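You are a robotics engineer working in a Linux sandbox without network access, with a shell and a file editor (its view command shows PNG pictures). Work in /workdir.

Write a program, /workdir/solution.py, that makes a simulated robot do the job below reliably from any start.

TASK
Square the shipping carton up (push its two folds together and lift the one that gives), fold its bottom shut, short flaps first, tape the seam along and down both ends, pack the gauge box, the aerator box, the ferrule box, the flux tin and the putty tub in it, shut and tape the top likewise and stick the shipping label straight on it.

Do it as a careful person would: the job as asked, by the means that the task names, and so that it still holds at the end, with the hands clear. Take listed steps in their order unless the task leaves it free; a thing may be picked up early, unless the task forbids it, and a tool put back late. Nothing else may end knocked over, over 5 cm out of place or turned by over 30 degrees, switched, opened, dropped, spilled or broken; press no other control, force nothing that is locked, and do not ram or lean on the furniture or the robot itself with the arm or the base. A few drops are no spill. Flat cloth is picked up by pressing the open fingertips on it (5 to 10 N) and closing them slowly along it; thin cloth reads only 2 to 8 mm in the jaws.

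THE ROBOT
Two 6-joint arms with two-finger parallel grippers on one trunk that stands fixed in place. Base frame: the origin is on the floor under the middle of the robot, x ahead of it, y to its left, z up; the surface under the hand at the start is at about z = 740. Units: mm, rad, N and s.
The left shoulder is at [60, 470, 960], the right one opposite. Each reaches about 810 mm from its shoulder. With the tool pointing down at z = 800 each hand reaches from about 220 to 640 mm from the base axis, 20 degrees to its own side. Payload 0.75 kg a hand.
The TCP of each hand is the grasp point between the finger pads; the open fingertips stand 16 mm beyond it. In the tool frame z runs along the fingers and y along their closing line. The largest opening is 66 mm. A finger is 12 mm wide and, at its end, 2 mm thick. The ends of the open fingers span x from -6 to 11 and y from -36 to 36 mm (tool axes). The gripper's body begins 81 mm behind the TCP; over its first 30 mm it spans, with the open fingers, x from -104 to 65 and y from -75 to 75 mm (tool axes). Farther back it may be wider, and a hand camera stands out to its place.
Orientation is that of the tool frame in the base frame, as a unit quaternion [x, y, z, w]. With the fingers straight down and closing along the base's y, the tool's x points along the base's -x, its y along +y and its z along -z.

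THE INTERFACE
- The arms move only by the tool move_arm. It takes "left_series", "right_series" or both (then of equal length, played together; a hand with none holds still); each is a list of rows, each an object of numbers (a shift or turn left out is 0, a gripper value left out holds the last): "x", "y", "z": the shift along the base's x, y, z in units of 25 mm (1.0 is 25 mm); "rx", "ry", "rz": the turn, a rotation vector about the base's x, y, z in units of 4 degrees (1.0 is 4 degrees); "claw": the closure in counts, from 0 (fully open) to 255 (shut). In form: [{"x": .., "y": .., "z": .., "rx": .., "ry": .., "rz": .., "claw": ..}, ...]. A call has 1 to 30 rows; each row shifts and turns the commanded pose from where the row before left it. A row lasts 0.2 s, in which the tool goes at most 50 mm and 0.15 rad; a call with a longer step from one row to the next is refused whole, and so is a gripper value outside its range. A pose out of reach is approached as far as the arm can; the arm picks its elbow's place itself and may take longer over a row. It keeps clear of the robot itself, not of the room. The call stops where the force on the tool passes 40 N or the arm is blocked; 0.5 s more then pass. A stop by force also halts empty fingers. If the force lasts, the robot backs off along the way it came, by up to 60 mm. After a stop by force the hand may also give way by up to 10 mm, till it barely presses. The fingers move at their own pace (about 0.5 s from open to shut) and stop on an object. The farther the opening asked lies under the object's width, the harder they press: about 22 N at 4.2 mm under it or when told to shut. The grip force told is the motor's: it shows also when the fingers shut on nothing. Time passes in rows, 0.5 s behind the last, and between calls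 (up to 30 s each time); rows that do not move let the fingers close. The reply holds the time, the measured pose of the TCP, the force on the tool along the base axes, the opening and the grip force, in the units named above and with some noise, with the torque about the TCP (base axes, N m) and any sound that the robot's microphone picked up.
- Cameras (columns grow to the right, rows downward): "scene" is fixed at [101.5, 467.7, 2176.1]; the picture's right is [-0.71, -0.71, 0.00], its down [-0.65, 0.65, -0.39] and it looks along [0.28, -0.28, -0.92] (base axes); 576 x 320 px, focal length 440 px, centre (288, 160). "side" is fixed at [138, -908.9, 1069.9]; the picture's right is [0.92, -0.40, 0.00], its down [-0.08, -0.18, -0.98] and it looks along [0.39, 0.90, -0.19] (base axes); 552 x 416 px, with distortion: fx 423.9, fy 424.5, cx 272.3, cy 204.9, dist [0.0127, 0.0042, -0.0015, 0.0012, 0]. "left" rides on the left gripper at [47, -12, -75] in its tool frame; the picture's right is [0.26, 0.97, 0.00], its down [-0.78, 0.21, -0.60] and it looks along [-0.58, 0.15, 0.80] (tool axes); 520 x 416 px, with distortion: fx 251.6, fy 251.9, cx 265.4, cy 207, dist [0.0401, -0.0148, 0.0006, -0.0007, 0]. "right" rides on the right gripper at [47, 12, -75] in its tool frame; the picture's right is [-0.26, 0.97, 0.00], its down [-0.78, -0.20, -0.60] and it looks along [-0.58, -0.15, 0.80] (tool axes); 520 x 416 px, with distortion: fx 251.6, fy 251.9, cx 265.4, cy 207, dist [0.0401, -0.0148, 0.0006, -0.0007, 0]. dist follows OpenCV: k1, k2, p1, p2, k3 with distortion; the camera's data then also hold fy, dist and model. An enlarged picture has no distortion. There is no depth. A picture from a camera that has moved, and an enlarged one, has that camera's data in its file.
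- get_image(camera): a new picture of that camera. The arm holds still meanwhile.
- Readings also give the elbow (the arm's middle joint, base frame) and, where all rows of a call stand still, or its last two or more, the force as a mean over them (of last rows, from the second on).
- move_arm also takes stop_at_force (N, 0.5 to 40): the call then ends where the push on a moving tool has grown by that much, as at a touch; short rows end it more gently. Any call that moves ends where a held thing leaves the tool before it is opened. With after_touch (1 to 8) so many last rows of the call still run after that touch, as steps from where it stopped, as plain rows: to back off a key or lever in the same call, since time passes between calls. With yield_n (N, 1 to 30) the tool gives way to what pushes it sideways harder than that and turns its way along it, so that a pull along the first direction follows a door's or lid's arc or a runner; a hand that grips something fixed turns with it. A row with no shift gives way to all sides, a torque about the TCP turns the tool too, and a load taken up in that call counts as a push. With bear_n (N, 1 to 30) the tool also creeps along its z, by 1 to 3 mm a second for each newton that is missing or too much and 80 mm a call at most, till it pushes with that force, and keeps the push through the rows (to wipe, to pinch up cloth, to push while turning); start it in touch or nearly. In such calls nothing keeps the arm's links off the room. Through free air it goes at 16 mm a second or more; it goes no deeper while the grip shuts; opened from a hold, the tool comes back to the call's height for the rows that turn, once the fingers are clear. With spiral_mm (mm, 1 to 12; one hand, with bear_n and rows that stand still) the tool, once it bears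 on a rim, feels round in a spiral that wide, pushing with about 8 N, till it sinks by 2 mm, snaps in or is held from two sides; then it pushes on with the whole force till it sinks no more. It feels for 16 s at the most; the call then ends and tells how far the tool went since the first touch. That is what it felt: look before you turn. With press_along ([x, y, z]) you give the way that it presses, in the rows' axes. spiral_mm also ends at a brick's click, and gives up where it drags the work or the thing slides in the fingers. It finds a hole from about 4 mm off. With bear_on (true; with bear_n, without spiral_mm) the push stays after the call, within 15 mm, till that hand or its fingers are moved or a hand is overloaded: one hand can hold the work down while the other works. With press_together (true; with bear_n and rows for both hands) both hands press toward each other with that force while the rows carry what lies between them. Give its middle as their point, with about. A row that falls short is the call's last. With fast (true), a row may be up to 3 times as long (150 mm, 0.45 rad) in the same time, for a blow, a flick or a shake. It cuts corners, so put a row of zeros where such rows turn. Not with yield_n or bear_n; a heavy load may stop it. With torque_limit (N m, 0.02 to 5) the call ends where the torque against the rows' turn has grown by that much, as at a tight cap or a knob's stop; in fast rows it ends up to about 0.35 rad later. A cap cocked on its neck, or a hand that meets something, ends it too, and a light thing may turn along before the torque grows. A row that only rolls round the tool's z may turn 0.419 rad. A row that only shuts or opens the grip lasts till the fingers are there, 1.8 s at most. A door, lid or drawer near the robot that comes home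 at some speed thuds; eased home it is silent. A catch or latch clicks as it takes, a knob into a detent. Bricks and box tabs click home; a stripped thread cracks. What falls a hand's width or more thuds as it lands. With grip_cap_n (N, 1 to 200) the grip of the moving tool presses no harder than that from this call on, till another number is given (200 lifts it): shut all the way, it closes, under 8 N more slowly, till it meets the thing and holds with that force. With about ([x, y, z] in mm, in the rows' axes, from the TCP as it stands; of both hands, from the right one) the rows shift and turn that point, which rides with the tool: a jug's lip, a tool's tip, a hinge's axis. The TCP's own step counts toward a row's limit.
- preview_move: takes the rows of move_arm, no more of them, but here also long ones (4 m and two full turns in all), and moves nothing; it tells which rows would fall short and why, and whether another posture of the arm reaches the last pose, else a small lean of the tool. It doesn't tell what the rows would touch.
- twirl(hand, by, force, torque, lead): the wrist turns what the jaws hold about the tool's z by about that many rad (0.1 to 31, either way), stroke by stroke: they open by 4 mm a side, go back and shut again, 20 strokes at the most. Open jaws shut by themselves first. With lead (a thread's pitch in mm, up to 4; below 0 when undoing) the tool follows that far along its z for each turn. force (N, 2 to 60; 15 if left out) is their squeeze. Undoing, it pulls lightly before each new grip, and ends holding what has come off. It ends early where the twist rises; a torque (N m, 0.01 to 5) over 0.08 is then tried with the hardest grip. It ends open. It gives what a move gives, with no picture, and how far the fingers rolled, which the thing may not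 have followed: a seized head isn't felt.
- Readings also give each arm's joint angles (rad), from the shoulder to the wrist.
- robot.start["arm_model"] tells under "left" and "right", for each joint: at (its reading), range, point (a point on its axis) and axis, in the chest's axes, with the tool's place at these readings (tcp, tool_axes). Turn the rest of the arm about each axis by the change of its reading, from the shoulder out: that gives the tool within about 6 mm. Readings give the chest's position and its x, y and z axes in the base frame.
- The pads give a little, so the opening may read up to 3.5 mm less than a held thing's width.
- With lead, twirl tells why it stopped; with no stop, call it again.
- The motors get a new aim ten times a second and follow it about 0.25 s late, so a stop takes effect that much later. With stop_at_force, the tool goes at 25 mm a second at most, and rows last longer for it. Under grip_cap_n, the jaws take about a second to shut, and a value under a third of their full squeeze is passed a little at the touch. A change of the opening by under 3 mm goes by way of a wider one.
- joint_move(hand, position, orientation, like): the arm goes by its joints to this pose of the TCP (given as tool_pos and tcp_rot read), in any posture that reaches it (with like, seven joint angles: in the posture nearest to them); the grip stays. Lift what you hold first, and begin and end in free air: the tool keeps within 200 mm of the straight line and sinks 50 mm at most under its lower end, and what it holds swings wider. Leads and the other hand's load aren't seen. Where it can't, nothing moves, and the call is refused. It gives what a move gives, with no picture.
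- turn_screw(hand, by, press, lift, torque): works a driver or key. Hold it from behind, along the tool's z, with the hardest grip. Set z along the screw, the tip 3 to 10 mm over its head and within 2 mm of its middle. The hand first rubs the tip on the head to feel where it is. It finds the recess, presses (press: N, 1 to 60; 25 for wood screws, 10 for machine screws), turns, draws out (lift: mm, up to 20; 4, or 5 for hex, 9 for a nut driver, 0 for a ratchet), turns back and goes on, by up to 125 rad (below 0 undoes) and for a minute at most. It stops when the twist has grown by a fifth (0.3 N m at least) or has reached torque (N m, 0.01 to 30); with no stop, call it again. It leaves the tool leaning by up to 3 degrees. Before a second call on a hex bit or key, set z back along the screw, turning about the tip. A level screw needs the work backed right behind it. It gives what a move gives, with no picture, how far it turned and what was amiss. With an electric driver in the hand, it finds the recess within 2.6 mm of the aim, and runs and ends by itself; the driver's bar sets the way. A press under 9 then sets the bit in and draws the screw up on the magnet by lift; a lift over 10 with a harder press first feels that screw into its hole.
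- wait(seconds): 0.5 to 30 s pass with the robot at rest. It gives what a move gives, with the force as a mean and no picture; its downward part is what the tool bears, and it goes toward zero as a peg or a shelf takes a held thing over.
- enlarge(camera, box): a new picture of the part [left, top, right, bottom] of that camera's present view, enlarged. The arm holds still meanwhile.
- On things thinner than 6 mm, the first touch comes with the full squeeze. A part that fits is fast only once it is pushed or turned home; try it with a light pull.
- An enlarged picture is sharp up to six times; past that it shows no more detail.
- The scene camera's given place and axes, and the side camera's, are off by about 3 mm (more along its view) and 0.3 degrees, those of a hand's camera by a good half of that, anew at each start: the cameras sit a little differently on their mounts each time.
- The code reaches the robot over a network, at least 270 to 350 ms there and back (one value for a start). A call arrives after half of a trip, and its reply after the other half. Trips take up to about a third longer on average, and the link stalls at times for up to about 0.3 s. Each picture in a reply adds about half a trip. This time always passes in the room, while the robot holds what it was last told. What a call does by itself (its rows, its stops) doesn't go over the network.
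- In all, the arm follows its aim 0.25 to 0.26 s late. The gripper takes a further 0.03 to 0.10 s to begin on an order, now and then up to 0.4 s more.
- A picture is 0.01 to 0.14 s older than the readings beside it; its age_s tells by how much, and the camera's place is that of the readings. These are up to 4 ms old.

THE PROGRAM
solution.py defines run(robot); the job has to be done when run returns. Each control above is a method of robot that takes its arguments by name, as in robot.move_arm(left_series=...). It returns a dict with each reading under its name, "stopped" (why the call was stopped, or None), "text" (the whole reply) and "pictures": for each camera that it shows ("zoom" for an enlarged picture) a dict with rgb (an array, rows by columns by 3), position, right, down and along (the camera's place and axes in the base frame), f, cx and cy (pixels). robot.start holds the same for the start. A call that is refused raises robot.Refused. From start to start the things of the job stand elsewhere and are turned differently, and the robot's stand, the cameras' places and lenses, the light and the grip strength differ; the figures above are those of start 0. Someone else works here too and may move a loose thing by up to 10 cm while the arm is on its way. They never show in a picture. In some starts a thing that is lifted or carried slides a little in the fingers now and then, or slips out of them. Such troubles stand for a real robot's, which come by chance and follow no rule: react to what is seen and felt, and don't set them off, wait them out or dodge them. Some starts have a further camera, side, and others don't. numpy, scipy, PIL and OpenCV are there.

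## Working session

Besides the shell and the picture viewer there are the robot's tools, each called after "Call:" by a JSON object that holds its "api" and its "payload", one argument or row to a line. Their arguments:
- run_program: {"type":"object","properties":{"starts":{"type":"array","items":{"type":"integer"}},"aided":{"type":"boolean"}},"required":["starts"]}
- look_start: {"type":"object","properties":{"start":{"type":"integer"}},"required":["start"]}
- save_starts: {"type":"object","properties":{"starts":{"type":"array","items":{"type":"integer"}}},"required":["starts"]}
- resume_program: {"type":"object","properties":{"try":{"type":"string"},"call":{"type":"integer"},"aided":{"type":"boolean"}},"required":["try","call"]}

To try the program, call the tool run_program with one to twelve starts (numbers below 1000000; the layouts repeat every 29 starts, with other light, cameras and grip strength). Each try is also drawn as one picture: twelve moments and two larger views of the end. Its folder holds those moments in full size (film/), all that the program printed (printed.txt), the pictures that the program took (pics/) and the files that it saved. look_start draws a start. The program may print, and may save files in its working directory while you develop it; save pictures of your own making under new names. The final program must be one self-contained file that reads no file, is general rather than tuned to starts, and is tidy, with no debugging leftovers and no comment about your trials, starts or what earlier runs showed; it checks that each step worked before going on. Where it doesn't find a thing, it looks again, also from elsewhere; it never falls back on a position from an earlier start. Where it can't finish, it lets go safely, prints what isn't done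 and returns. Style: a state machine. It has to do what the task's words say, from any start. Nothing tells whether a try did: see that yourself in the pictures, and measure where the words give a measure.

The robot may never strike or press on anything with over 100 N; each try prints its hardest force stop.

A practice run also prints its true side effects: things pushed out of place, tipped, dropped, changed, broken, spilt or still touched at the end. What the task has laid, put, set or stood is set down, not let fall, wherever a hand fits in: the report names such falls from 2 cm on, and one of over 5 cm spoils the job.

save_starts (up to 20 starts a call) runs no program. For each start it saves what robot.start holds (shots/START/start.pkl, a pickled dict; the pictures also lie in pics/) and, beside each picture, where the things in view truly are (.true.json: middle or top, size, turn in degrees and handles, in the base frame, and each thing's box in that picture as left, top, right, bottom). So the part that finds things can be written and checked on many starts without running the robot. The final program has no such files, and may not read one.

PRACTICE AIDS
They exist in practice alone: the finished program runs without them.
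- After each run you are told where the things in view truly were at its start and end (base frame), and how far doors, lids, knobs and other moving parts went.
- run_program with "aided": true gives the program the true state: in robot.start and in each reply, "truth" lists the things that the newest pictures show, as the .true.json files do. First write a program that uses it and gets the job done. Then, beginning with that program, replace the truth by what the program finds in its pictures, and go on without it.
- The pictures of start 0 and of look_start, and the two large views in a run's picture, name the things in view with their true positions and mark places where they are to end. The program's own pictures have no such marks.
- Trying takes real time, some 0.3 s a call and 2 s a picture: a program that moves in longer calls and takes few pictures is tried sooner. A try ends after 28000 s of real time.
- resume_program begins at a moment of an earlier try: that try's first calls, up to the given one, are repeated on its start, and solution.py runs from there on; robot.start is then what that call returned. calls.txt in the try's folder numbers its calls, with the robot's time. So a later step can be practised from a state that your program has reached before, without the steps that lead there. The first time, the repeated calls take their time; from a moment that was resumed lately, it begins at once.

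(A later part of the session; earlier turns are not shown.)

```bash
cd /workdir && cat fin/g_items.py fin/i_fold.py fin/j_turn.py
```

```text
# ---------------------------------------------------------------- the five items

PACKING_PLACE = Frame(vec(390, 50, TABLE), 0)
FLOOR = TABLE + 2 * BOARD
# Where each item goes in the carton (along, across, height of its foot); the hand's body has to fit between the flaps.
SLOTS = {'gauge box': (-40, 33, 0), 'aerator box': (30, 38, 0), 'ferrule box': (30, -33, 0),
         'flux tin': (-40, 30, 36), 'putty tub': (-40, -42, 0)}
Grasp = namedtuple('Grasp', 'R cost')   # the hand's orientation in the item's axes


class Packing:
    """Sets the items aside, where the left hand reaches them from straight above, and later into the carton."""

    PADS = vec(2, 0, 8)
    REACH = 578   # of the left hand pointing down, from its shoulder

    def __init__(self, rig, eye):
        self.rig, self.eye = rig, eye
        self.foot = dict.fromkeys(ITEMS, TABLE)   # the height that each item stands at
        self.extent = None                        # the least x and the most y at which the table is known to bear an item
        self.holding, self.packed = {}, []

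    def place(self, name):
        return self.eye.things[name].frame(self.foot[name])

    def take_down(self, name, at):
        item, thing = ITEMS[name], self.eye.things[name]
        self.foot[name] = at.origin[2]
        thing.become(solid(item.size, at.origin[2], CIRCLE if item.round else CUBE), (*at.origin[:2], at.yaw), thing.spread)
        self.eye.enter_up(name)

    def hand(self, name, at, R, back=0, up=0, gap=None):
        R = rot(Z, at.yaw) @ R
        return touch(at.at(0, 0, ITEMS[name].size[2] - 8 + up) - back * R[:, 2], R, self.PADS, gap=gap)

    def grasps(self, name, slanting):
        """The hand straight above an item; or also tilted, rolled and askew, to reach farther."""
        item = ITEMS[name]
        tilts = (0, 15, -15, 30, -30, 42, -42, 52, -52) if slanting else (0,)
        rolls = (0, 14, -14, 26, -26) if slanting and not item.round else (0,)
        skews = (0, 15, -15) if slanting and not item.round and item.size[1] < 50 else (0,)
        return sorted((Grasp(rot(Z, yaw + skew) @ rot(X, roll) @ rot(Y, tilt) @ aim(-Z, x=X),
                             abs(tilt) / 600 + abs(skew) / 200 + abs(roll) / 150)
                       for yaw in range(0, 360, 30 if item.round else 180) for tilt in tilts for roll in rolls for skew in skews),
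                      key=lambda grasp: grasp.cost)

    def approach(self, name, at, R):
        gap = min(OPEN, ITEMS[name].size[1] + 22)
        return [self.hand(name, at, R, 40, 60, gap), self.hand(name, at, R, 15, 25, gap), self.hand(name, at, R, gap=gap)]

    def choose(self, h, name, slanting):
        """The mark of the best grasp, above zero if it can be done, and that grasp."""
        best = -9, -9, None
        for R, cost in self.grasps(name, slanting):
            if best[0] > 0.12 - cost / 3:
                break
            mark = self.rig.rate(h, self.approach(name, self.place(name), R), (name, 'table'), 4)[0]
            best = max(best, (min(mark, 0.12) - cost / 3 - (mark < 0), mark, R), key=lambda entry: entry[0])
        return best[1:]

    def pick(self, h, name, slanting):
        """Lifts an item; tells whether the hand could get at it."""
        rig, eye = self.rig, self.eye
        for attempt in range(4):
            eye.find(name)
            expected, (mark, R) = self.place(name), self.choose(h, name, slanting)
            if mark < -0.05:
                return False
            rig.enter(h, self.approach(name, expected, R))
            rig.settle(h, rounds=1, within=0)
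            if (eye.glance(name, h, 25) or attempt == 2) and self.place(name).apart(expected, 40) < 15:
                break
        else:
            raise Trouble(f'the {name} does not keep its place')
        _, over, down = self.approach(name, self.place(name), R)
        rig.go(h, over, step=20)
        rig.settle(h)
        rig.go(h, down, step=8, still=1)
        rig.settle(h, rounds=1)
        if not rig.clasp(h, ITEMS[name].size[1]):
            rig.grip({h: OPEN})
            rig.go(h, shifted(down, 90 * Z)._replace(gap=None))
            raise Trouble(f'the fingers missed the {name}')
        at, size = self.place(name), ITEMS[name].size
        if not ITEMS[name].round:
            R = aim(R[:, 2] * (1, 0, 1), y=Y * R[1, 1])   # the jaws line a box up
        self.holding[h] = name, R
        rig.room.pop(name, None)
        reach = size[0] / 2 - size[2] / 2
        centres = [(self.PADS + vec(k * reach, 0, 8 - size[2] / 2) @ R) for k in (-1, 0, 1)]
        rig.arm[h].held, rig.arm[h].weight = (np.column_stack([centres, [max(size[1:]) / 2] * 3]),), 1.0
        rig.go(h, shifted(down, 70 * Z)._replace(gap=None), step=15)
        self.check(h)
        return True

    def check(self, h):
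        name = self.holding[h][0]
        if not self.rig.holds(h, ITEMS[name].size[1]):
            del self.holding[h]
            self.rig.arm[h].let_go()
            raise Trouble(f'the {name} has slipped out of the fingers')

    def put(self, h, at, *way):
        """Sets the held item down at a place, by way of some poses, and goes back that way."""
        rig, (name, R) = self.rig, self.holding[h]
        rig.go(h, *way, self.hand(name, at, R, up=22), step=15)
        rig.settle(h)
        self.check(h)
        rig.go(h, self.hand(name, at, R, up=0.5), step=6, still=2)
        rig.grip({h: min(OPEN, ITEMS[name].size[1] + 9)})
        del self.holding[h]
        rig.arm[h].let_go()
        rig.go(h, self.hand(name, at, R, 10, 25), *way[::-1], step=20)
        self.take_down(name, at)

    def handy(self, p, spare=0):
        """Whether a place is off the carton's ground and under the left hand."""
        return p[1] >= 285 + spare - max(0, p[0] - 540) and norm((p - shoulder(LEFT))[:2]) <= self.REACH - spare

    def spots(self, name):
        """Free and handy places for an item, the best first."""
        near, left = self.extent
        size, boxes = ITEMS[name].size, self.rig.obstacles((name, 'table', 'trunk'))
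        outline = CIRCLE[::2] if ITEMS[name].round else np.array([[i, j, 0] for i in (-1, -0.5, 0, 0.5, 1) for j in (-1, 0, 1)])
        found = []
        for x, y, yaw in itertools.product(np.arange(near, 640, 8), np.arange(max(left, 292), 220, -12), (90, 0)):
            at = Frame(vec(x, y, TABLE), yaw)
            if self.handy(at.origin, 6):
                points = at.at(0, 0, 3) + (outline * size * (0.5, 0.5, 0)) @ rot(Z, yaw).T
                room = min(distance(points, box).min() for box in boxes)
                found.append((min(room, 22) - 0.03 * x + 0.03 * min(y, 360) - 3 * (yaw == 0), room, at))
        return [at for _, room, at in sorted(found, key=lambda entry: -entry[0]) if room > 4]

    def set_aside(self, h, spots):
        """Puts what a hand holds down at the first of the spots that it gets to."""
        rig, (name, R) = self.rig, self.holding[h]
        held, rig.arm[h].held = rig.arm[h].held, ()
        turned = (Frame(at.origin, at.yaw + turn) for at in spots for turn in range(0, 360, 45 if ITEMS[name].round else 180))
        plans = ((at, [self.hand(name, at, R, up=up, gap=ITEMS[name].size[1] + 9) for up in (70, 0)]) for at in turned)
        at = next((at for at, plan in plans if rig.rate(h, plan, ('table',), 4)[0] > 0.02), None)
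        rig.arm[h].held = held
        if at is None:
            raise Trouble(f'there is no room to set the {name} down')
        high = self.hand(name, at, R, up=75)
        rig.enter(h, [high, self.hand(name, at, R)])
        self.put(h, at, high)

    def fetch(self, name):
        """Brings an item to a handy place; the right hand passes on, over the flat carton, what is out of the left's reach."""
        if not self.pick(LEFT, name, True):
            carton = self.eye.things['carton']
            if carton.shape is not lying_carton or not self.pick(RIGHT, name, True):
                raise Trouble(f'no hand can get at the {name}')
            on = [Frame(carton.frame().at(i, j, 13), yaw) for i in range(-70, 200, 30) for j in (-60, -20, 20) for yaw in (50, 0, 90)]
            self.set_aside(RIGHT, sorted(on, key=lambda at: norm(at.origin - vec(390, 20, TABLE))))
            self.eye.rest(RIGHT)
            if not self.pick(LEFT, name, True):
                raise Trouble(f'the left hand cannot get at the {name}')
        self.set_aside(LEFT, self.spots(name))

    def clear(self, lane):
        """Moves aside the items that are in the carton's way or in a hand's lane, and the far ones that there is room for."""
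        places = np.array([self.eye.find(name).origin for name in ITEMS])
        self.extent = self.extent or (min(places[:, 0].min(), STANDING_PLACE.origin[0] - 40), places[:, 1].max() + 30)
        self.rig.room['lane'] = [lane]
        far = lambda name: self.place(name).origin[0] > 640
        for _ in range(2 * len(ITEMS)):
            astray = [name for name in ITEMS if not self.handy(self.place(name).origin) or self.foot[name] > TABLE
                      or distance(self.eye.things[name].points(), lane).min() < 0]
            astray = [name for name in astray if not far(name) or self.spots(name)]
            if not astray:
                break
            self.fetch(min(astray, key=lambda name: (far(name), norm(self.place(name).origin - shoulder(LEFT)))))
        del self.rig.room['lane']
        if astray:
            raise Trouble('the items do not stay where they are put')

    def pack(self, name):
        rig, (i, j, z) = self.rig, SLOTS[name]
        if LEFT not in self.holding and not self.pick(LEFT, name, False):
            self.fetch(name)
            return
        carton = self.eye.find('carton')
        R, way = self.holding[LEFT][1], None
        yaw = carton.yaw + math.copysign(90, j) - bearing(R[:, 0])
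        at = Frame(carton.at(i, j, FLOOR - TABLE + z), yaw)
        way = [self.hand(name, Frame(carton.at(i * k, j * (k + 0.2 * (k < 0.5)), up), yaw), R)
               for k, up in ((0.4, 235 - ITEMS[name].size[2] / 2), (0.8, FLOOR - TABLE + z + 48))]
        rig.enter(LEFT, way + [self.hand(name, at, R)])
        rig.settle(LEFT, rounds=1)
        self.put(LEFT, at, *way)
        self.packed.append(name)
        rig.room.pop(name)


# ---------------------------------------------------------------- folding the flaps

class Folding:
    """Card springs back by about a third, so the short flaps are bent far past shut before the long ones go over them."""

    # Bend of a short flap, how far from its hinge it is pushed, and how hard.
    ARC = ((0, 64, 1), (25, 62, 4), (50, 56, 5), (72, 46, 7), (92, 36, 9))

    def __init__(self, rig, eye):
        self.rig, self.eye, self.carton = rig, eye, eye.things['carton']

    def pin(self, top, d, z, push=ZERO):
        """The left fingertips on the near short flap, d inward of its hinge."""
        return touch(top.at(d - END, 42, z), lean(top.u, 45), (9, 0, 16), push, 10)

    def straddle(self, top, end, d, z, gap=OPEN, push=ZERO):
        """The right fingers astride an end wall, the inner one d inward of the hinge."""
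        return touch(top.at(end * (END - d + gap / 2), 28, z), lean(top.v, 65), (2, 0, 16), push, gap)

    def long(self, top, h, bend, r=60, force=0, out=0):
        """A hand against the outside of the long flap on its side."""
        inward = -SIGN[h] * top.v
        off = Z * sin(bend) - inward * cos(bend)
        point = top.origin - SIDE * inward + r * (Z * cos(bend) + inward * sin(bend)) + (2 + out) * off
        if h == LEFT:
            return touch(point - 45 * top.u + 8 * cos(bend) * off, lean(top.u, 45), (9 * sin(bend), 0, 16), -force * off, 0)
        return touch(point - 55 * top.u, lean(top.v, 45), (6 * sin(bend), 0, 16), -force * off, 40)

    def shorts(self, top):
        """Folds both short flaps, squeezes the far one and leaves the left hand holding the near one down."""
        rig = self.rig
        arc = [(r * sin(a) - 3 * cos(a), r * cos(a) - 2, f * cos(a), f * sin(a)) for a, r, f in self.ARC]
        longs = lambda h: [self.long(top, h, -15, out=20), self.long(top, h, 90)]
        rig.enter(RIGHT, [self.straddle(top, 1, -28, 100), self.straddle(top, 1, -28, 62), self.straddle(top, 1, 37, -33)])
        rig.enter(LEFT, [self.pin(top, -50, 140), self.pin(top, -18, 62), self.pin(top, 25, -10), *longs(LEFT)])
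        rig.move({LEFT: [self.pin(top, -40, 100), self.pin(top, -20, 62)], RIGHT: self.straddle(top, 1, -28, 62)})
        rig.settle(*SIDES)
        rig.follow({LEFT: [self.pin(top, d, z, f * top.u - g * Z) for d, z, f, g in arc],
                    RIGHT: [self.straddle(top, 1, d - max(0, z - 36) / 3, z, push=-f * top.u - g * Z) for d, z, f, g in arc]}, step=12)
        rig.go(LEFT, self.pin(top, 28, -12, -16 * Z), step=6)
        self.squeeze(top, 1)

    def squeeze(self, top, end):
        """Presses a short flap down to the inside of its wall, and holds it till the crease sets."""
        rig, out = self.rig, end * top.u
        rig.follow({RIGHT: [self.straddle(top, end, 37, -18, push=3 * out - 7 * Z),
                            self.straddle(top, end, 37, -33, push=4 * out - 5 * Z)]}, step=8)
        rig.follow({RIGHT: [self.straddle(top, end, 30, -33, 44, -4 * Z), self.straddle(top, end, 19, -33, 20, -3 * Z)]},
                   step=3, still=1)
        rig.wait(12)
        rig.go(RIGHT, *(self.straddle(top, end, 37, z) for z in (-33, 20, 125)), step=15)

    def unpin(self, top):
        self.rig.go(LEFT, self.pin(top, 20, 8), self.pin(top, -30, 45), self.pin(top, -30, 110), step=20)

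    def longs(self, top, *hands, force=9):
        """Folds the long flaps on these hands' sides and keeps pressing them."""
        rig = self.rig
        ready = {h: self.long(top, h, min(self.carton.x[7 if h == LEFT else 6], 0), out=20) for h in hands}
        rig.move({h: [shifted(pose, 65 * Z), pose] for h, pose in ready.items()}, step=25)
        rig.settle(*hands)
        steps = ((0, 60, 2), (15, 60, 5), (30, 60, 6), (45, 60, 6), (60, 60, 6), (75, 58, 7), (90, 55, force))
        rig.move({h: [self.long(top, h, *step) for step in steps] for h in hands}, step=8, still=1)

    def finish(self, top):
        rig = self.rig
        if max(rig.arm[h].miss()[2] for h in SIDES) > 12 or min(rig.arm[h].miss()[2] for h in SIDES) < -12:
            raise Trouble('the long flaps do not lie flat')
        rig.wait(12)
        rig.move({h: [self.long(top, h, 70, force=3), self.long(top, h, 45), self.long(top, h, 35),
                      shifted(self.long(top, h, 35), 60 * Z)] for h in SIDES}, step=12)
        self.carton.x[4:] = 80, 85, 54, 54
        self.eye.enter_up('carton')

    def bottom(self, top):
        """The empty carton is light, so both short flaps are set for good and the long ones pushed against each other."""
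        rig = self.rig
        self.shorts(top)
        self.unpin(top)
        rig.go(LEFT, self.pin(top, -90, 130)._replace(p=self.pin(top, -90, 130).p + 90 * top.v))
        rig.go(RIGHT, self.straddle(top, -1, 37, 125), self.straddle(top, -1, 37, 40))
        rig.settle(RIGHT)
        self.squeeze(top, -1)
        rig.go(RIGHT, shifted(self.long(top, RIGHT, 0, out=20), 65 * Z))
        self.longs(top, *SIDES)
        self.finish(top)

    def top(self, top):
        """The items are under the near short flap, so it is held down till one long flap lies over it."""
        self.shorts(top)
        self.longs(top, RIGHT, force=16)
        self.unpin(top)
        self.longs(top, LEFT)
        self.finish(top)

    def splay(self, top):
        """Bends the long flaps outward, to let the hand in."""
        rig = self.rig

        def pose(h, bend, clear=0, up=0, force=0):
            out = SIGN[h] * top.v
            on = out * cos(bend) - Z * sin(bend)
            point = top.origin + (SIDE + 55 * sin(bend)) * out + (55 * cos(bend) + 2 + up) * Z - (clear + 18 * cos(bend)) * on
            return touch(point, aim(-Z * sin(70) - out * cos(70), x=-out), TIP, force * on, 0)

        for h in SIDES:
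            rig.enter(h, [pose(h, 0, -40, 80), pose(h, 0, 15, 70), pose(h, 0, 15), pose(h, 98)])
        rig.move({h: pose(h, 0, 15, 55) for h in SIDES})
        rig.settle(*SIDES)
        rig.move({h: [pose(h, 0, 15)] + [pose(h, a, force=min(5, a / 6)) for a in (0, 20, 40, 60, 80, 98)] for h in SIDES}, step=10)
        rig.wait(3)
        rig.move({h: [pose(h, 70), pose(h, 40), pose(h, 35, up=100)] for h in SIDES}, step=20)
        self.carton.x[6:], self.carton.spread = -52, (20, 20, 6, 2, 3, 3, 10, 10)
        self.eye.enter_up('carton')


# ---------------------------------------------------------------- turning the carton over and carrying it

class Carrying:
    """Holds the carton between the open fingertips of both hands, pressed on its long walls."""

    WALL = SIDE + BOARD / 2

    def __init__(self, rig, eye):
        self.rig, self.eye, self.carton = rig, eye, eye.things['carton']

    def turn_over(self):
        rig, at = self.rig, self.carton.frame(RIM_ON_FLAPS - LONG_WALL / 2 - 15)
        goal = Frame(level(PACKING_PLACE.origin, RIM_ON_BOTTOM - LONG_WALL / 2 + 15), PACKING_PLACE.yaw)

        def pose(h, k, way, roll, force=9, out=0, up=0):
            frame = at.toward(goal, k)
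            turn, dip, off = rot(frame.v, way * 180 * k), 35 * cos(180 * k), SIGN[h] * frame.v
            R = aim(-off * cos(dip) - turn @ Z * sin(dip), y=roll * turn @ frame.u)
            corner = 2.5 + 8.5 * np.clip(-4 * R[:, 0] @ off, -1, 1)
            point = frame.at(0, SIGN[h] * (self.WALL + out), up + 80 * max(0, sin(180 * k)) ** 0.5)
            return touch(point, R, (corner, 0, 16), -force * off, OPEN)

        def plan(h, *how):
            return ([pose(h, 0, *how, 0, 60, 120), pose(h, 0, *how, 0, 40, 20), pose(h, 0, *how, 0, 12), pose(h, 0, *how, 0),
                     pose(h, 0, *how), pose(h, 0, *how, up=30)] + [pose(h, k / 12, *how) for k in range(1, 12)]
                    + [pose(h, 1, *how, up=25), pose(h, 1, *how), pose(h, 1, *how, 0, 10), pose(h, 1, *how, 0, 40, 40),
                       pose(h, 1, *how, 0, 60, 170)])

        marks = {(h, way, roll): rig.rate(h, plan(h, way, roll), ('carton',))[0] for h in SIDES for way in (1, -1) for roll in (1, -1)}
        way = max((1, -1), key=lambda k: min(max(marks[h, k, 1], marks[h, k, -1]) for h in SIDES))
        plans = {h: plan(h, way, max((1, -1), key=lambda roll: marks[h, way, roll])) for h in SIDES}
        part = lambda i, k: {h: plans[h][i:k] for h in SIDES}
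        for h in SIDES:
            rig.enter(h, plans[h])
        rig.move(part(1, 3))
        rig.settle(*SIDES)
        rig.move(part(3, 5), step=5, still=1)
        rig.move(part(5, -4), step=15, turn=5)
        rig.move(part(-4, -3), step=5, still=1)
        self.carton.become(standing_carton(RIM_ON_BOTTOM), (*goal.origin[:2], goal.yaw, 90, 0, 0, 0, 0), (20, 20, 6, 2, 4, 4, 4, 4))
        self.eye.enter_up('carton')
        rig.move(part(-3, None), step=15)

    def carry(self, goal, height):
        """Takes the standing carton to a place; long flaps that hang outward are pushed up first."""
        rig, at = self.rig, self.carton.frame(height)
        splayed = self.carton.x[6:].min() < -35

        def pose(h, k, force=0, out=0, up=0):
            frame = at.toward(Frame(level(goal.origin, height), goal.yaw), k)
            off = SIGN[h] * frame.v
            return touch(frame.at(0, SIGN[h] * (self.WALL + out), up), lean(-off, 32), (-6, 0, 16), -force * off, OPEN)

        def both(*steps):
            return {h: [pose(h, *step) for step in steps] for h in SIDES}

        for h, plan in both((0, 0, 100, 150), (0, 0, 90, 62), (0,), (1,), (1, 0, 80, 150)).items():
            rig.enter(h, plan)
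        if splayed:
            rig.move(both((0, 0, 90, 62)))
            rig.move(both((0, 0, 45, 70), (0, 3, 20, 90), (0, 6, -4, 100)), step=10, still=5)
            self.carton.x[6:] = -15
        rig.move(both((0, 0, 50, 80), (0, 0, 30, 10), (0, 0, 12)), step=15)
        rig.settle(*SIDES, rounds=1)
        rig.move(both((0,), (0, 11)), step=5, still=1)
        rig.move(both((0, 11, 0, 10), (1, 11, 0, 10), (1, 11, 0, -3)), step=12, turn=4, still=1)
        self.carton.x[:3] = *goal.origin[:2], goal.yaw
        self.eye.enter_up('carton')
        rig.move(both((1, 0, 10), (1, 0, 60, 40), (1, 0, 80, 150)), step=15)
```

```bash
cd /workdir && cat fin/k_tape.py fin/l_label.py fin/y_job.py fin/dev.py exp/full.py; cat resume.txt lg.sh last.sh ed.py mk2.sh
```

```text
# ---------------------------------------------------------------- taping

class Taping:
    """The right hand runs the gun up one end, along the seam and down the other; the left holds the carton."""

    DIP, GRIP = 48, 40   # the fingers' slant to the handle, and their place on it

    def __init__(self, rig, eye):
        self.rig, self.eye, self.arm = rig, eye, rig.arm[RIGHT]
        self.home = None      # where the gun lay
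        self.in_hand = None   # its axes in the tool's

    def grasps(self, gun, along):
        """Ways down to the handle and up again."""
        grasp = Pose(gun.at(along, 0, -2), aim(gun.u * cos(self.DIP) - Z * sin(self.DIP), x=gun.u), ZERO, OPEN)
        return [[shifted(grasp, 180 * Z + aside * gun.v), shifted(grasp, 75 * Z + 0.4 * aside * gun.v),
                 shifted(grasp, 45 * Z), grasp] for aside in (0, -40, 40, -80, 80)]

    def take(self):
        rig, thing = self.rig, self.eye.things['gun']
        for _ in range(4):
            gun = self.eye.find('gun')
            plans = self.grasps(Frame(level(gun.origin, GUN_LEVEL), gun.yaw), self.GRIP)
            i = rig.enter(RIGHT, *plans)
            rig.go(RIGHT, plans[i][1], step=20, still=2)
            if self.eye.glance('gun', RIGHT, 25) and thing.frame().apart(gun) < 25:
                break
        else:
            raise Trouble('the tape gun does not keep its place')
        seen = thing.frame(GUN_LEVEL)
        self.home = self.home or seen
        high, low, over, grasp = self.grasps(seen, self.GRIP)[i]
        rig.go(RIGHT, over, step=15)
        rig.settle(RIGHT)
        rig.go(RIGHT, grasp, step=10)
        rig.settle(RIGHT)
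        if not rig.clasp(RIGHT, 22):
            rig.grip({RIGHT: OPEN})
            rig.go(RIGHT, over, high)
            raise Trouble('the fingers missed the handle of the tape gun')
        rig.room.pop('gun', None)
        self.arm.weight = 2.5
        rig.go(RIGHT, *[pose._replace(gap=None) for pose in (over, low, high)], step=15, still=3)
        self.measure()

    def measure(self):
        """Finds how the gun sits in the fingers."""
        if not self.rig.holds(RIGHT, 22):
            raise Trouble('the tape gun has left the fingers')
        axes = aim(X * cos(self.DIP) - Z * sin(self.DIP), x=X).T
        self.arm.point, self.in_hand = self.eye.held_gun(axes, vec(self.GRIP, 0, -2))
        self.arm.held = (np.column_stack([self.arm.point + GUN_BALLS[:, :3] @ self.in_hand.T, GUN_BALLS[:, 3]]),)

    def put_back(self):
        rig = self.rig
        self.measure()
        along = float((-self.arm.point @ self.in_hand + ROLLER)[0])
        plans = [[pose._replace(gap=None) for pose in plan] for plan in self.grasps(self.home, along)]
        self.arm.point = TIP
        high, low, over, grasp = plans[rig.enter(RIGHT, *plans)]
        rig.go(RIGHT, low, over, step=15)
        rig.settle(RIGHT)
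        self.arm.weight = 0.0
        rig.go(RIGHT, shifted(grasp, 1 * Z), step=6, still=1)
        rig.grip({RIGHT: OPEN})
        self.arm.let_go()
        rig.go(RIGHT, over, low, high, step=20)
        self.eye.things['gun'].x[:] = *self.home.origin[:2], self.home.yaw
        self.eye.enter_up('gun')

    def roller(self, top, s, z, slant, along=0.0, down=0.0):
        """The pose with the roller s along the stroke and z over the carton's top, pushing as given."""
        nose = rot(top.v, slant) @ -Z
        R = np.column_stack([nose, np.cross(-top.v, nose), -top.v]) @ self.in_hand.T
        return touch(top.at(-s, 0, z), R, self.arm.point, -along * top.u - down * Z)

    def roll(self, top, steps):
        """Goes through the steps and makes up after each for what the roller is off along the free axes."""
        for free, *step in steps:
            self.rig.go(RIGHT, self.roller(top, *step), step=5, turn=3)
            miss = rot(Z, -top.yaw) @ self.arm.miss()
            self.rig.nudge(RIGHT, 0.7 * rot(Z, top.yaw) @ (miss * [axis in free for axis in 'uvz']))

    def holds(self, top):
        """The left hand on both flaps at the seam's end, on its way from there, and on the far flap's edge."""
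        seam = touch(top.at(-85, 0), lean(top.u, 45), (9, 0, 16), -14 * Z, OPEN)
        aside = touch(top.at(-15, 66), lean(heading(top.yaw - 55), 50) @ rot(Z, -90), TIP, -16 * Z, 0)
        return seam, [shifted(seam, 30 * Z), shifted(aside, 45 * Z - 30 * top.u), shifted(aside, 20 * Z)], aside

    def hold(self, top):
        rig = self.rig
        seam, between, aside = self.holds(top)
        rig.enter(LEFT, [shifted(seam, 100 * Z), seam, *between, aside])
        rig.go(LEFT, shifted(seam, 70 * Z))
        rig.settle(LEFT)
        rig.go(LEFT, shifted(seam, 27 * Z)._replace(push=-4 * Z), seam, step=8, still=1)

    def stroke(self, top):
        rig = self.rig
        rig.enter(RIGHT, [self.roller(top, *k) for k in ((-165, 50, -25), (-165, -30, -15), (-150, -44, -3),
                                                         (-116, 12, -17), (146, 10, -50), (132, -42, -58))])
        self.measure()
        rig.go(RIGHT, self.roller(top, -165, -30, -15), self.roller(top, -150, -44, -3), step=15)
        rig.settle(RIGHT, rounds=3)
        rig.heard.clear()
        self.roll(top, [('vz', -130, -40, -3, 4), ('vz', -130, -28, -5, 4),
                        ('vz', -130, -10, -9, 4), ('v', -127, 6, -15, 3, 2), ('v', -116, 12, -17, 2, 6),
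                        ('uv', -80, 12, -18, 2, 7), ('uv', -50, 12, -20, 2, 7), ('uv', -25, 12, -22, 2, 7)])
        _, between, aside = self.holds(top)
        rig.go(LEFT, *between, step=15)
        rig.settle(LEFT)
        rig.go(LEFT, aside, step=8, still=1)
        self.roll(top, [('uv', 20, 12, -28, 2, 7), ('uv', 65, 12, -34, 2, 7), ('uv', 105, 12, -40, 2, 7),
                        ('uv', 130, 12, -45, 2, 7), ('v', 146, 3, -52, 1, 4), ('v', 132, -3, -58, -3, 3),
                        ('v', 132, -18, -58, -4, 3), ('v', 132, -32, -58, -4, 3)])
        whole = 'rip' in ' '.join(rig.heard) and 'snap' not in ' '.join(rig.heard)
        self.roll(top, [('uvz', 175, -45, -50), ('uvz', 190, 0, -45)])
        rig.go(RIGHT, self.roller(top, 150, 70, -30), step=15)
        rig.go(RIGHT, shifted(self.roller(top, 60, 90, -30), -120 * top.v))
        rig.go(LEFT, shifted(aside, 40 * Z), shifted(aside, 120 * Z + 80 * top.v), step=20)
        return whole


# ---------------------------------------------------------------- the label

class Labelling:
    """The right hand takes the label by its free end, lays it on the near flap and rubs it down."""

    ACROSS = -40   # from the seam to the label's middle

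    def __init__(self, rig, eye):
        self.rig, self.eye, self.arm = rig, eye, rig.arm[RIGHT]
        self.roll = None

    def hand(self, frame, dip, roll):
        return lean(frame.u, dip) @ rot(Z, roll)

    def picks(self, label, roll):
        pinch = touch(label.at(-37, 0, 2), self.hand(label, 33, roll), gap=40)
        return [shifted(pinch, 70 * Z - 70 * label.u), shifted(pinch, 4 * Z - 35 * label.u), pinch,
                shifted(pinch, 15 * Z - 10 * label.u), shifted(pinch, 100 * Z - 100 * label.u)]

    def lays(self, top, roll):
        R = self.hand(top, 30, roll)
        arc = [touch(top.at(55 - 89 * cos(a), self.ACROSS, 89 * sin(a)), R) for a in (55, 45, 35, 25, 15, 6)]
        return [shifted(arc[0], 50 * Z), shifted(arc[0], 20 * Z), *arc]

    def take(self, top):
        rig, thing = self.rig, self.eye.things['label']
        for _ in range(4):
            self.eye.find('label')
            label = thing.frame(TABLE + FEEDER[2])
            self.roll = max((90, -90), key=lambda k: min(rig.rate(RIGHT, self.picks(label, k))[0],
                                                         rig.rate(RIGHT, self.lays(top, k))[0]))
            rig.enter(RIGHT, self.picks(label, self.roll))
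            rig.settle(RIGHT, rounds=1, within=0)
            if self.eye.glance('label', RIGHT, 25) and thing.frame(label.origin[2]).apart(label) < 25:
                break
        else:
            raise Trouble('the label does not keep its place')
        _, before, pinch, up, away = self.picks(thing.frame(label.origin[2]), self.roll)
        rig.go(RIGHT, before, step=15)
        rig.settle(RIGHT)
        rig.go(RIGHT, pinch, step=8)
        rig.settle(RIGHT)
        rig.grip({RIGHT: 0})
        rig.go(RIGHT, up._replace(gap=None), step=4)
        rig.go(RIGHT, away._replace(gap=None), step=10)
        self.arm.held = (np.array([[0, 0, 50, 40]]),)

    def lay(self, top):
        rig = self.rig
        high, over, *arc = self.lays(top, self.roll)
        rig.enter(RIGHT, [high, over, *arc])
        rig.go(RIGHT, over, step=15)
        rig.settle(RIGHT, rounds=3)
        rig.follow({RIGHT: arc}, step=5)
        rig.go(RIGHT, shifted(arc[-1], 5 * Z)._replace(gap=12), still=2)
        rig.go(RIGHT, shifted(arc[-1], 5 * Z - 40 * top.u), shifted(arc[-1], 60 * Z - 50 * top.u), step=4)
        self.arm.let_go()


# ---------------------------------------------------------------- the job

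class Job:
    """Each state looks at how things stand, does its part and names the next state."""

    TRIES = 4

    def __init__(self, robot):
        self.rig = rig = Rig(robot)
        self.eye = eye = Eye(rig)
        self.carton = eye.things['carton']
        self.packing, self.squaring, self.folding = Packing(rig, eye), Squaring(rig, eye), Folding(rig, eye)
        self.carrying, self.taping, self.labelling = Carrying(rig, eye), Taping(rig, eye), Labelling(rig, eye)
        self.rim, self.calibrated = RIM_ON_FLAPS, set()

    def survey(self):
        rig, eye = self.rig, self.eye
        rig.room['unseen'] = [upright((600, 0, TABLE), 0, (700, 1300, 200))]
        eye.rest(*SIDES)
        del rig.room['unseen']
        for names, middle, reach in ((('signboard', 'gun', 'carton', 'label'), (500, 0), 700), (ITEMS, (480, 200), 330)):
            picture = eye.look(SCENE, np.array([[*middle, TABLE]]), reach)
            for name in names:
                eye.spot(name, picture, 330)
        for name, thing in eye.things.items():
            if thing.found:
                eye.glance(name, SCENE, 30)
        return 'calibrate'

    def calibrate(self):
        for h in SIDES:
            if h not in self.calibrated:
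                self.eye.calibrate(h)
                self.calibrated.add(h)
        for name, thing in self.eye.things.items():
            if not thing.found:
                self.eye.find(name)
        return 'clear'

    def clear(self):
        self.eye.find('carton')
        self.packing.clear(self.squaring.lane())
        return 'slide'

    def slide(self):
        self.eye.rest(*SIDES)
        at, site = self.eye.find('carton'), self.squaring.site()
        if site.apart(at) < 5:
            return 'square'
        self.squaring.slide(site)
        return 'slide'

    def square(self):
        self.squaring.open()
        self.eye.find('carton')
        if self.carton.x[3] < 48:
            raise Trouble('the carton has not opened')
        return 'stand'

    def stand(self):
        self.squaring.stand()
        return 'place'

    def place(self):
        self.eye.rest(*SIDES)
        if self.eye.find('carton').apart(FOLDING_PLACE) < 25:
            return 'fold'
        self.squaring.place()
        return 'place'

    def fold(self):
        self.eye.rest(*SIDES)
        self.eye.find('carton')
        (self.folding.bottom if self.rim == RIM_ON_FLAPS else self.folding.top)(self.carton.frame(self.rim))
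        return 'tape'

    def tape(self):
        self.eye.rest(*SIDES)
        self.taping.take()
        self.eye.find('carton')
        top = self.carton.frame(self.rim + BOARD / 2)
        self.taping.hold(top)
        whole = self.taping.stroke(top)
        self.carton.x[4:] = 90
        self.eye.enter_up('carton')
        self.taping.put_back()
        return 'turn' if self.rim == RIM_ON_FLAPS else 'label'

    def turn(self):
        self.eye.rest(*SIDES)
        self.eye.find('carton')
        self.carrying.turn_over()
        self.rim = RIM_ON_BOTTOM
        return 'splay'

    def splay(self):
        self.eye.rest(*SIDES)
        self.eye.find('carton')
        self.folding.splay(self.carton.frame(self.rim))
        self.eye.rest(*SIDES)
        return 'pack'

    def pack(self):
        left = [name for name in SLOTS if name not in self.packing.packed]
        if not left:
            return 'carry'
        self.packing.pack(left[0])
        return 'pack'

    def carry(self):
        self.eye.rest(*SIDES)
        if self.eye.find('carton').apart(FOLDING_PLACE) < 30:
            return 'fold'
        self.carrying.carry(FOLDING_PLACE, self.rim - 40)
        return 'carry'

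    def label(self):
        self.eye.rest(*SIDES)
        self.eye.find('carton')
        self.labelling.take(self.carton.frame(self.rim + BOARD / 2))
        self.eye.find('carton')
        self.labelling.lay(self.carton.frame(self.rim + BOARD / 2))
        self.eye.rest(*SIDES)
        return None

    def run(self, state='survey'):
        while state:
            state = getattr(self, state)()

# ---------------------------------------------------------------- DEV
import pickle, traceback, sys, types, time
_m = sys.modules['_sol'] = types.ModuleType('_sol')
class Made:
    def __init__(s, name, *a): s.name, s.a = name, a
    def __call__(s, x): return FACT[s.name](*s.a)(x)
FACT = {'standing_carton': standing_carton, 'solid': solid}
def standing_carton(*a): return Made('standing_carton', *a)
def solid(*a): return Made('solid', *a)
np.set_printoptions(suppress=True, linewidth=200, precision=2)
TRUTH = {}; COUNT = [0]; MARKS = {}; CAMS = {}
_call = Rig.call
def call(self, name, **k):
    COUNT[0] += 1; r = _call(self, name, **k)
    for t in r.get('truth') or []: TRUTH[t['name']] = t
    if name == 'get_image': CAMS[k['camera']] = r['pictures'][k['camera']]
    s = f"== {COUNT[0]} {name} " + (str(len(next(iter(k.values())))) + ' ' + ''.join(h[0] for h in k) if name == 'move_arm' else k.get('camera', ''))
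    if 'left_tool_pos' in r:
        s += f" t{r['t']}"
        for h, a in self.arm.items():
            if h + '_series' in k or k.get('hand') == h: s += f"\n   {h[0]} p{(a.pose().p + a.pose().R @ a.point).round()} miss{a.miss().round()} r{angle(a.pose().R, a.goal.R):.0f} trim{a.trim.round()} F{np.round(r[h + '_contact_force'])} push{a.goal.push.round()} w{a.width} q{a.joints}"
        s += ''.join('\n   !! ' + l[:200] for l in r['text'].split('\n') if l.startswith(('heard', 'stopped')) or 'reach' in l or 'body' in l)
    open('log.txt', 'a').write(s + '\n'); return r
Rig.call = call
def flaps():
    ab = lambda k: ''.join(w[0] for w in k.split()[2:4])
    return ' '.join(f"{ab(k)}={t['now']:.0f}" for k, t in sorted(TRUTH.items()) if 'now' in t and abs(t['now']) > .9 and ab(k) not in ('bw', 'rw')) + ' ' + str([TRUTH.get('shipping carton', {}).get(k) for k in ('centre', 'yaw', 'tilt')])
def note(*a): s = ' '.join(map(str, a)); print(f'[{COUNT[0]}]', s); open('log.txt', 'a').write('## ' + s + '\n')
def peek(rig, P, w=200, cam='side'):
    if not HAS_SIDE[0]: cam = 'scene'; w = w * .7
    if cam not in CAMS: rig.call('get_image', camera=cam)
    c = CAMS[cam]; H, W = c['rgb'].shape[:2]; d = P - np.array(c['position']); x = c['cx'] + c['f'] * (d @ c['right']) / (d @ c['along']); y = c['cy'] + c['f'] * (d @ c['down']) / (d @ c['along']); hh = w * H / W
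    x = min(max(x - w / 2, 0), W - w); y = min(max(y - hh / 2, 0), H - hh); rig.call('enlarge', camera=cam, box=[float(x), float(y), float(x + w), float(y + hh)]); open('log.txt', 'a').write('## ' + flaps() + '\n')
RESUMED = False; HAS_SIDE = [False]
def register():
    for n, c in list(globals().items()):
        if isinstance(c, (type, types.FunctionType)) and c.__name__ == n and c.__module__ in (__name__, Rig.__module__, Pose.__module__, None, 'builtins') and n != 'register': c.__module__ = '_sol'; setattr(_m, n, c)
def mark(name, job):
    rig = job.rig; rig.wait(.5); robot, rig.robot = rig.robot, None
    for p in job.eye.lens.values(): p.rgb = p.rgb[:1, :1]
    MARKS[f'{name}@{COUNT[0]}'] = pickle.dumps((job, COUNT[0], TRUTH)); rig.robot = robot; pickle.dump(MARKS, open('marks.pkl', 'wb')); open('log.txt', 'a').write(f'## MARK {name}@{COUNT[0]}\n')
def resume(robot):
    import glob, re
    global RESUMED
    if 't' not in robot.start or robot.start['t'] < 1: return Job(robot), 'survey'
    for run, n in re.findall(r'(\S+) (\d+)', open('/workdir/resume.txt').read()):
        f = f'/workdir/runs/{run}/log.txt'; m = re.search(r'wait +t([\d.]+)\n## MARK (\w+@' + n + ')\n', open(f).read())
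        job, n, T = pickle.loads(pickle.load(open(f.replace('log.txt', 'marks.pkl'), 'rb'))[m[2]])
        FOUND.append((max(norm(a.reading.p - robot.start[h + '_tool_pos']) for h, a in job.rig.arm.items()) + .05 * abs(float(m[1]) - robot.start['t']), f, m[2], job, n, T))
    off, f, name, job, COUNT[0], T = min(FOUND, key=lambda e: e[0]); TRUTH.update(T); job.rig.robot = robot; RESUMED = True; note('resumed', f[14:-8], name, round(off, 1))
    for a in job.rig.arm.values(): a.read(robot.start)
    return job, name.split('@')[0]
FOUND = []; TRACE = {}; STATE = ['']
_move = Rig.move
def move(self, paths, *a, **k):
    try: return _move(self, paths, *a, **k)
    finally:
        t = TRACE.get(STATE[0])
        if t and (len(t) < 3 or any(norm(self.arm[h].goal.push) > 0 for h in paths)): peek(self, vec(*t[0]), t[1])
Rig.move = move
def watch(*states):
    for name in states:
        def step(self, f=getattr(Job, name), name=name):
            HAS_SIDE[0] = 'side' in self.eye.lens; mark(name, self); STATE[0] = name; t0 = time.process_time()
            try: r = f(self)
            except Trouble as e: note('TROUBLE', name, e, flaps()); raise
            note(name, '>', r, f'cpu{time.process_time() - t0:.0f}', self.carton.x.round().astype(int).tolist(), flaps()); return r
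        setattr(Job, name, step)
_spot = Eye.spot
def spot(self, name, picture, reach, anew=False):
    r = _spot(self, name, picture, reach, anew); t = TRUTH.get({'carton': 'shipping carton', 'label': 'shipping label'}.get(name, name), {})
    open('log.txt', 'a').write(f"## spot {name} {r} {self.things[name].x.round(1)} true {t.get('centre')} {t.get('yaw')}\n"); return r
Eye.spot = spot
_match = Eye.match
_fit = fit
def fit(*a, **k):
    r = _fit(*a, **k); open('log.txt', 'a').write(f"## fit {r.x.round(1)} match {r.match:.2f} seen {r.seen:.2f}\n"); return r
OUT = []
_roll = Taping.roll
def roll(self, top, steps):
    for s in steps:
        n = len(self.rig.heard); _roll(self, top, [s]); p = self.arm.pose(); OUT.append(' '.join(map(str, [*(top.of(p.p + p.R @ self.arm.point) * vec(-1, 1, 1)).round().astype(int), *self.rig.heard[n:]])).replace('snap', 'SNAP'))
Taping.roll = roll
register()
watch('survey','calibrate','clear','slide','square','stand','place','fold','tape','turn','splay','pack','carry','label')
TRACE['square'] = (430, -20, 820), 300, 'push'
def run(robot):
    job, state = resume(robot)
    try: job.run(state)
    except Trouble: pass
    finally: note('; '.join(OUT))
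047_start6 98 047_start0 142
#!/bin/bash
# lg.sh run from to : log lines of those calls
awk -v a=$2 -v b=$3 '/^== /{n=$2} n>=a && n<=b' /workdir/runs/$1/log.txt | grep -v '^## fit' | sed -E 's/\. / /g; s/\.\]/]/g; s/\[ +/[/g; s/ +/ /g; s/move_arm //; s/ trim\[-?0 -?0 -?0\]//; s/ push\[-?0 -?0 -?0\]//' | { [ -z "$Q" ] && sed -E 's/ q\[.*//' || cat; } | awk '/^== /{printf "\n%s",substr($0,4);next}{printf " |%s",substr($0,1,230)}'; echo
#!/bin/bash
# usage: last.sh cols scale [pattern]
cd /workdir; rm -f m.png; d=$(ls -d runs/* | tail -1); echo $d; date
[ -z "$NOP" ] && cut -c1-230 $d/printed.txt
f=$(ls $d/pics/*.png | grep -v '/000_' | grep -E "${3:-.}" | tail -${4:-30}); echo $f | sed "s#$d/pics/##g"; python3 mont.py $1 $2 $f
def sub(f,a,b):
    f='/workdir/fin/'+f; s=open(f).read(); assert s.count(a)==1,(f,a,s.count(a)); open(f,'w').write(s.replace(a,b))
def cut(f,a,b,new):
    f='/workdir/fin/'+f; s=open(f).read(); i=s.index(a); j=s.index(b,i) if b else len(s); open(f,'w').write(s[:i]+new+s[j:])
#!/bin/bash
cd /workdir; cat fin/[a-y]_*.py fin/dev.py "$@" > solution.py; python3 -m py_compile solution.py
```

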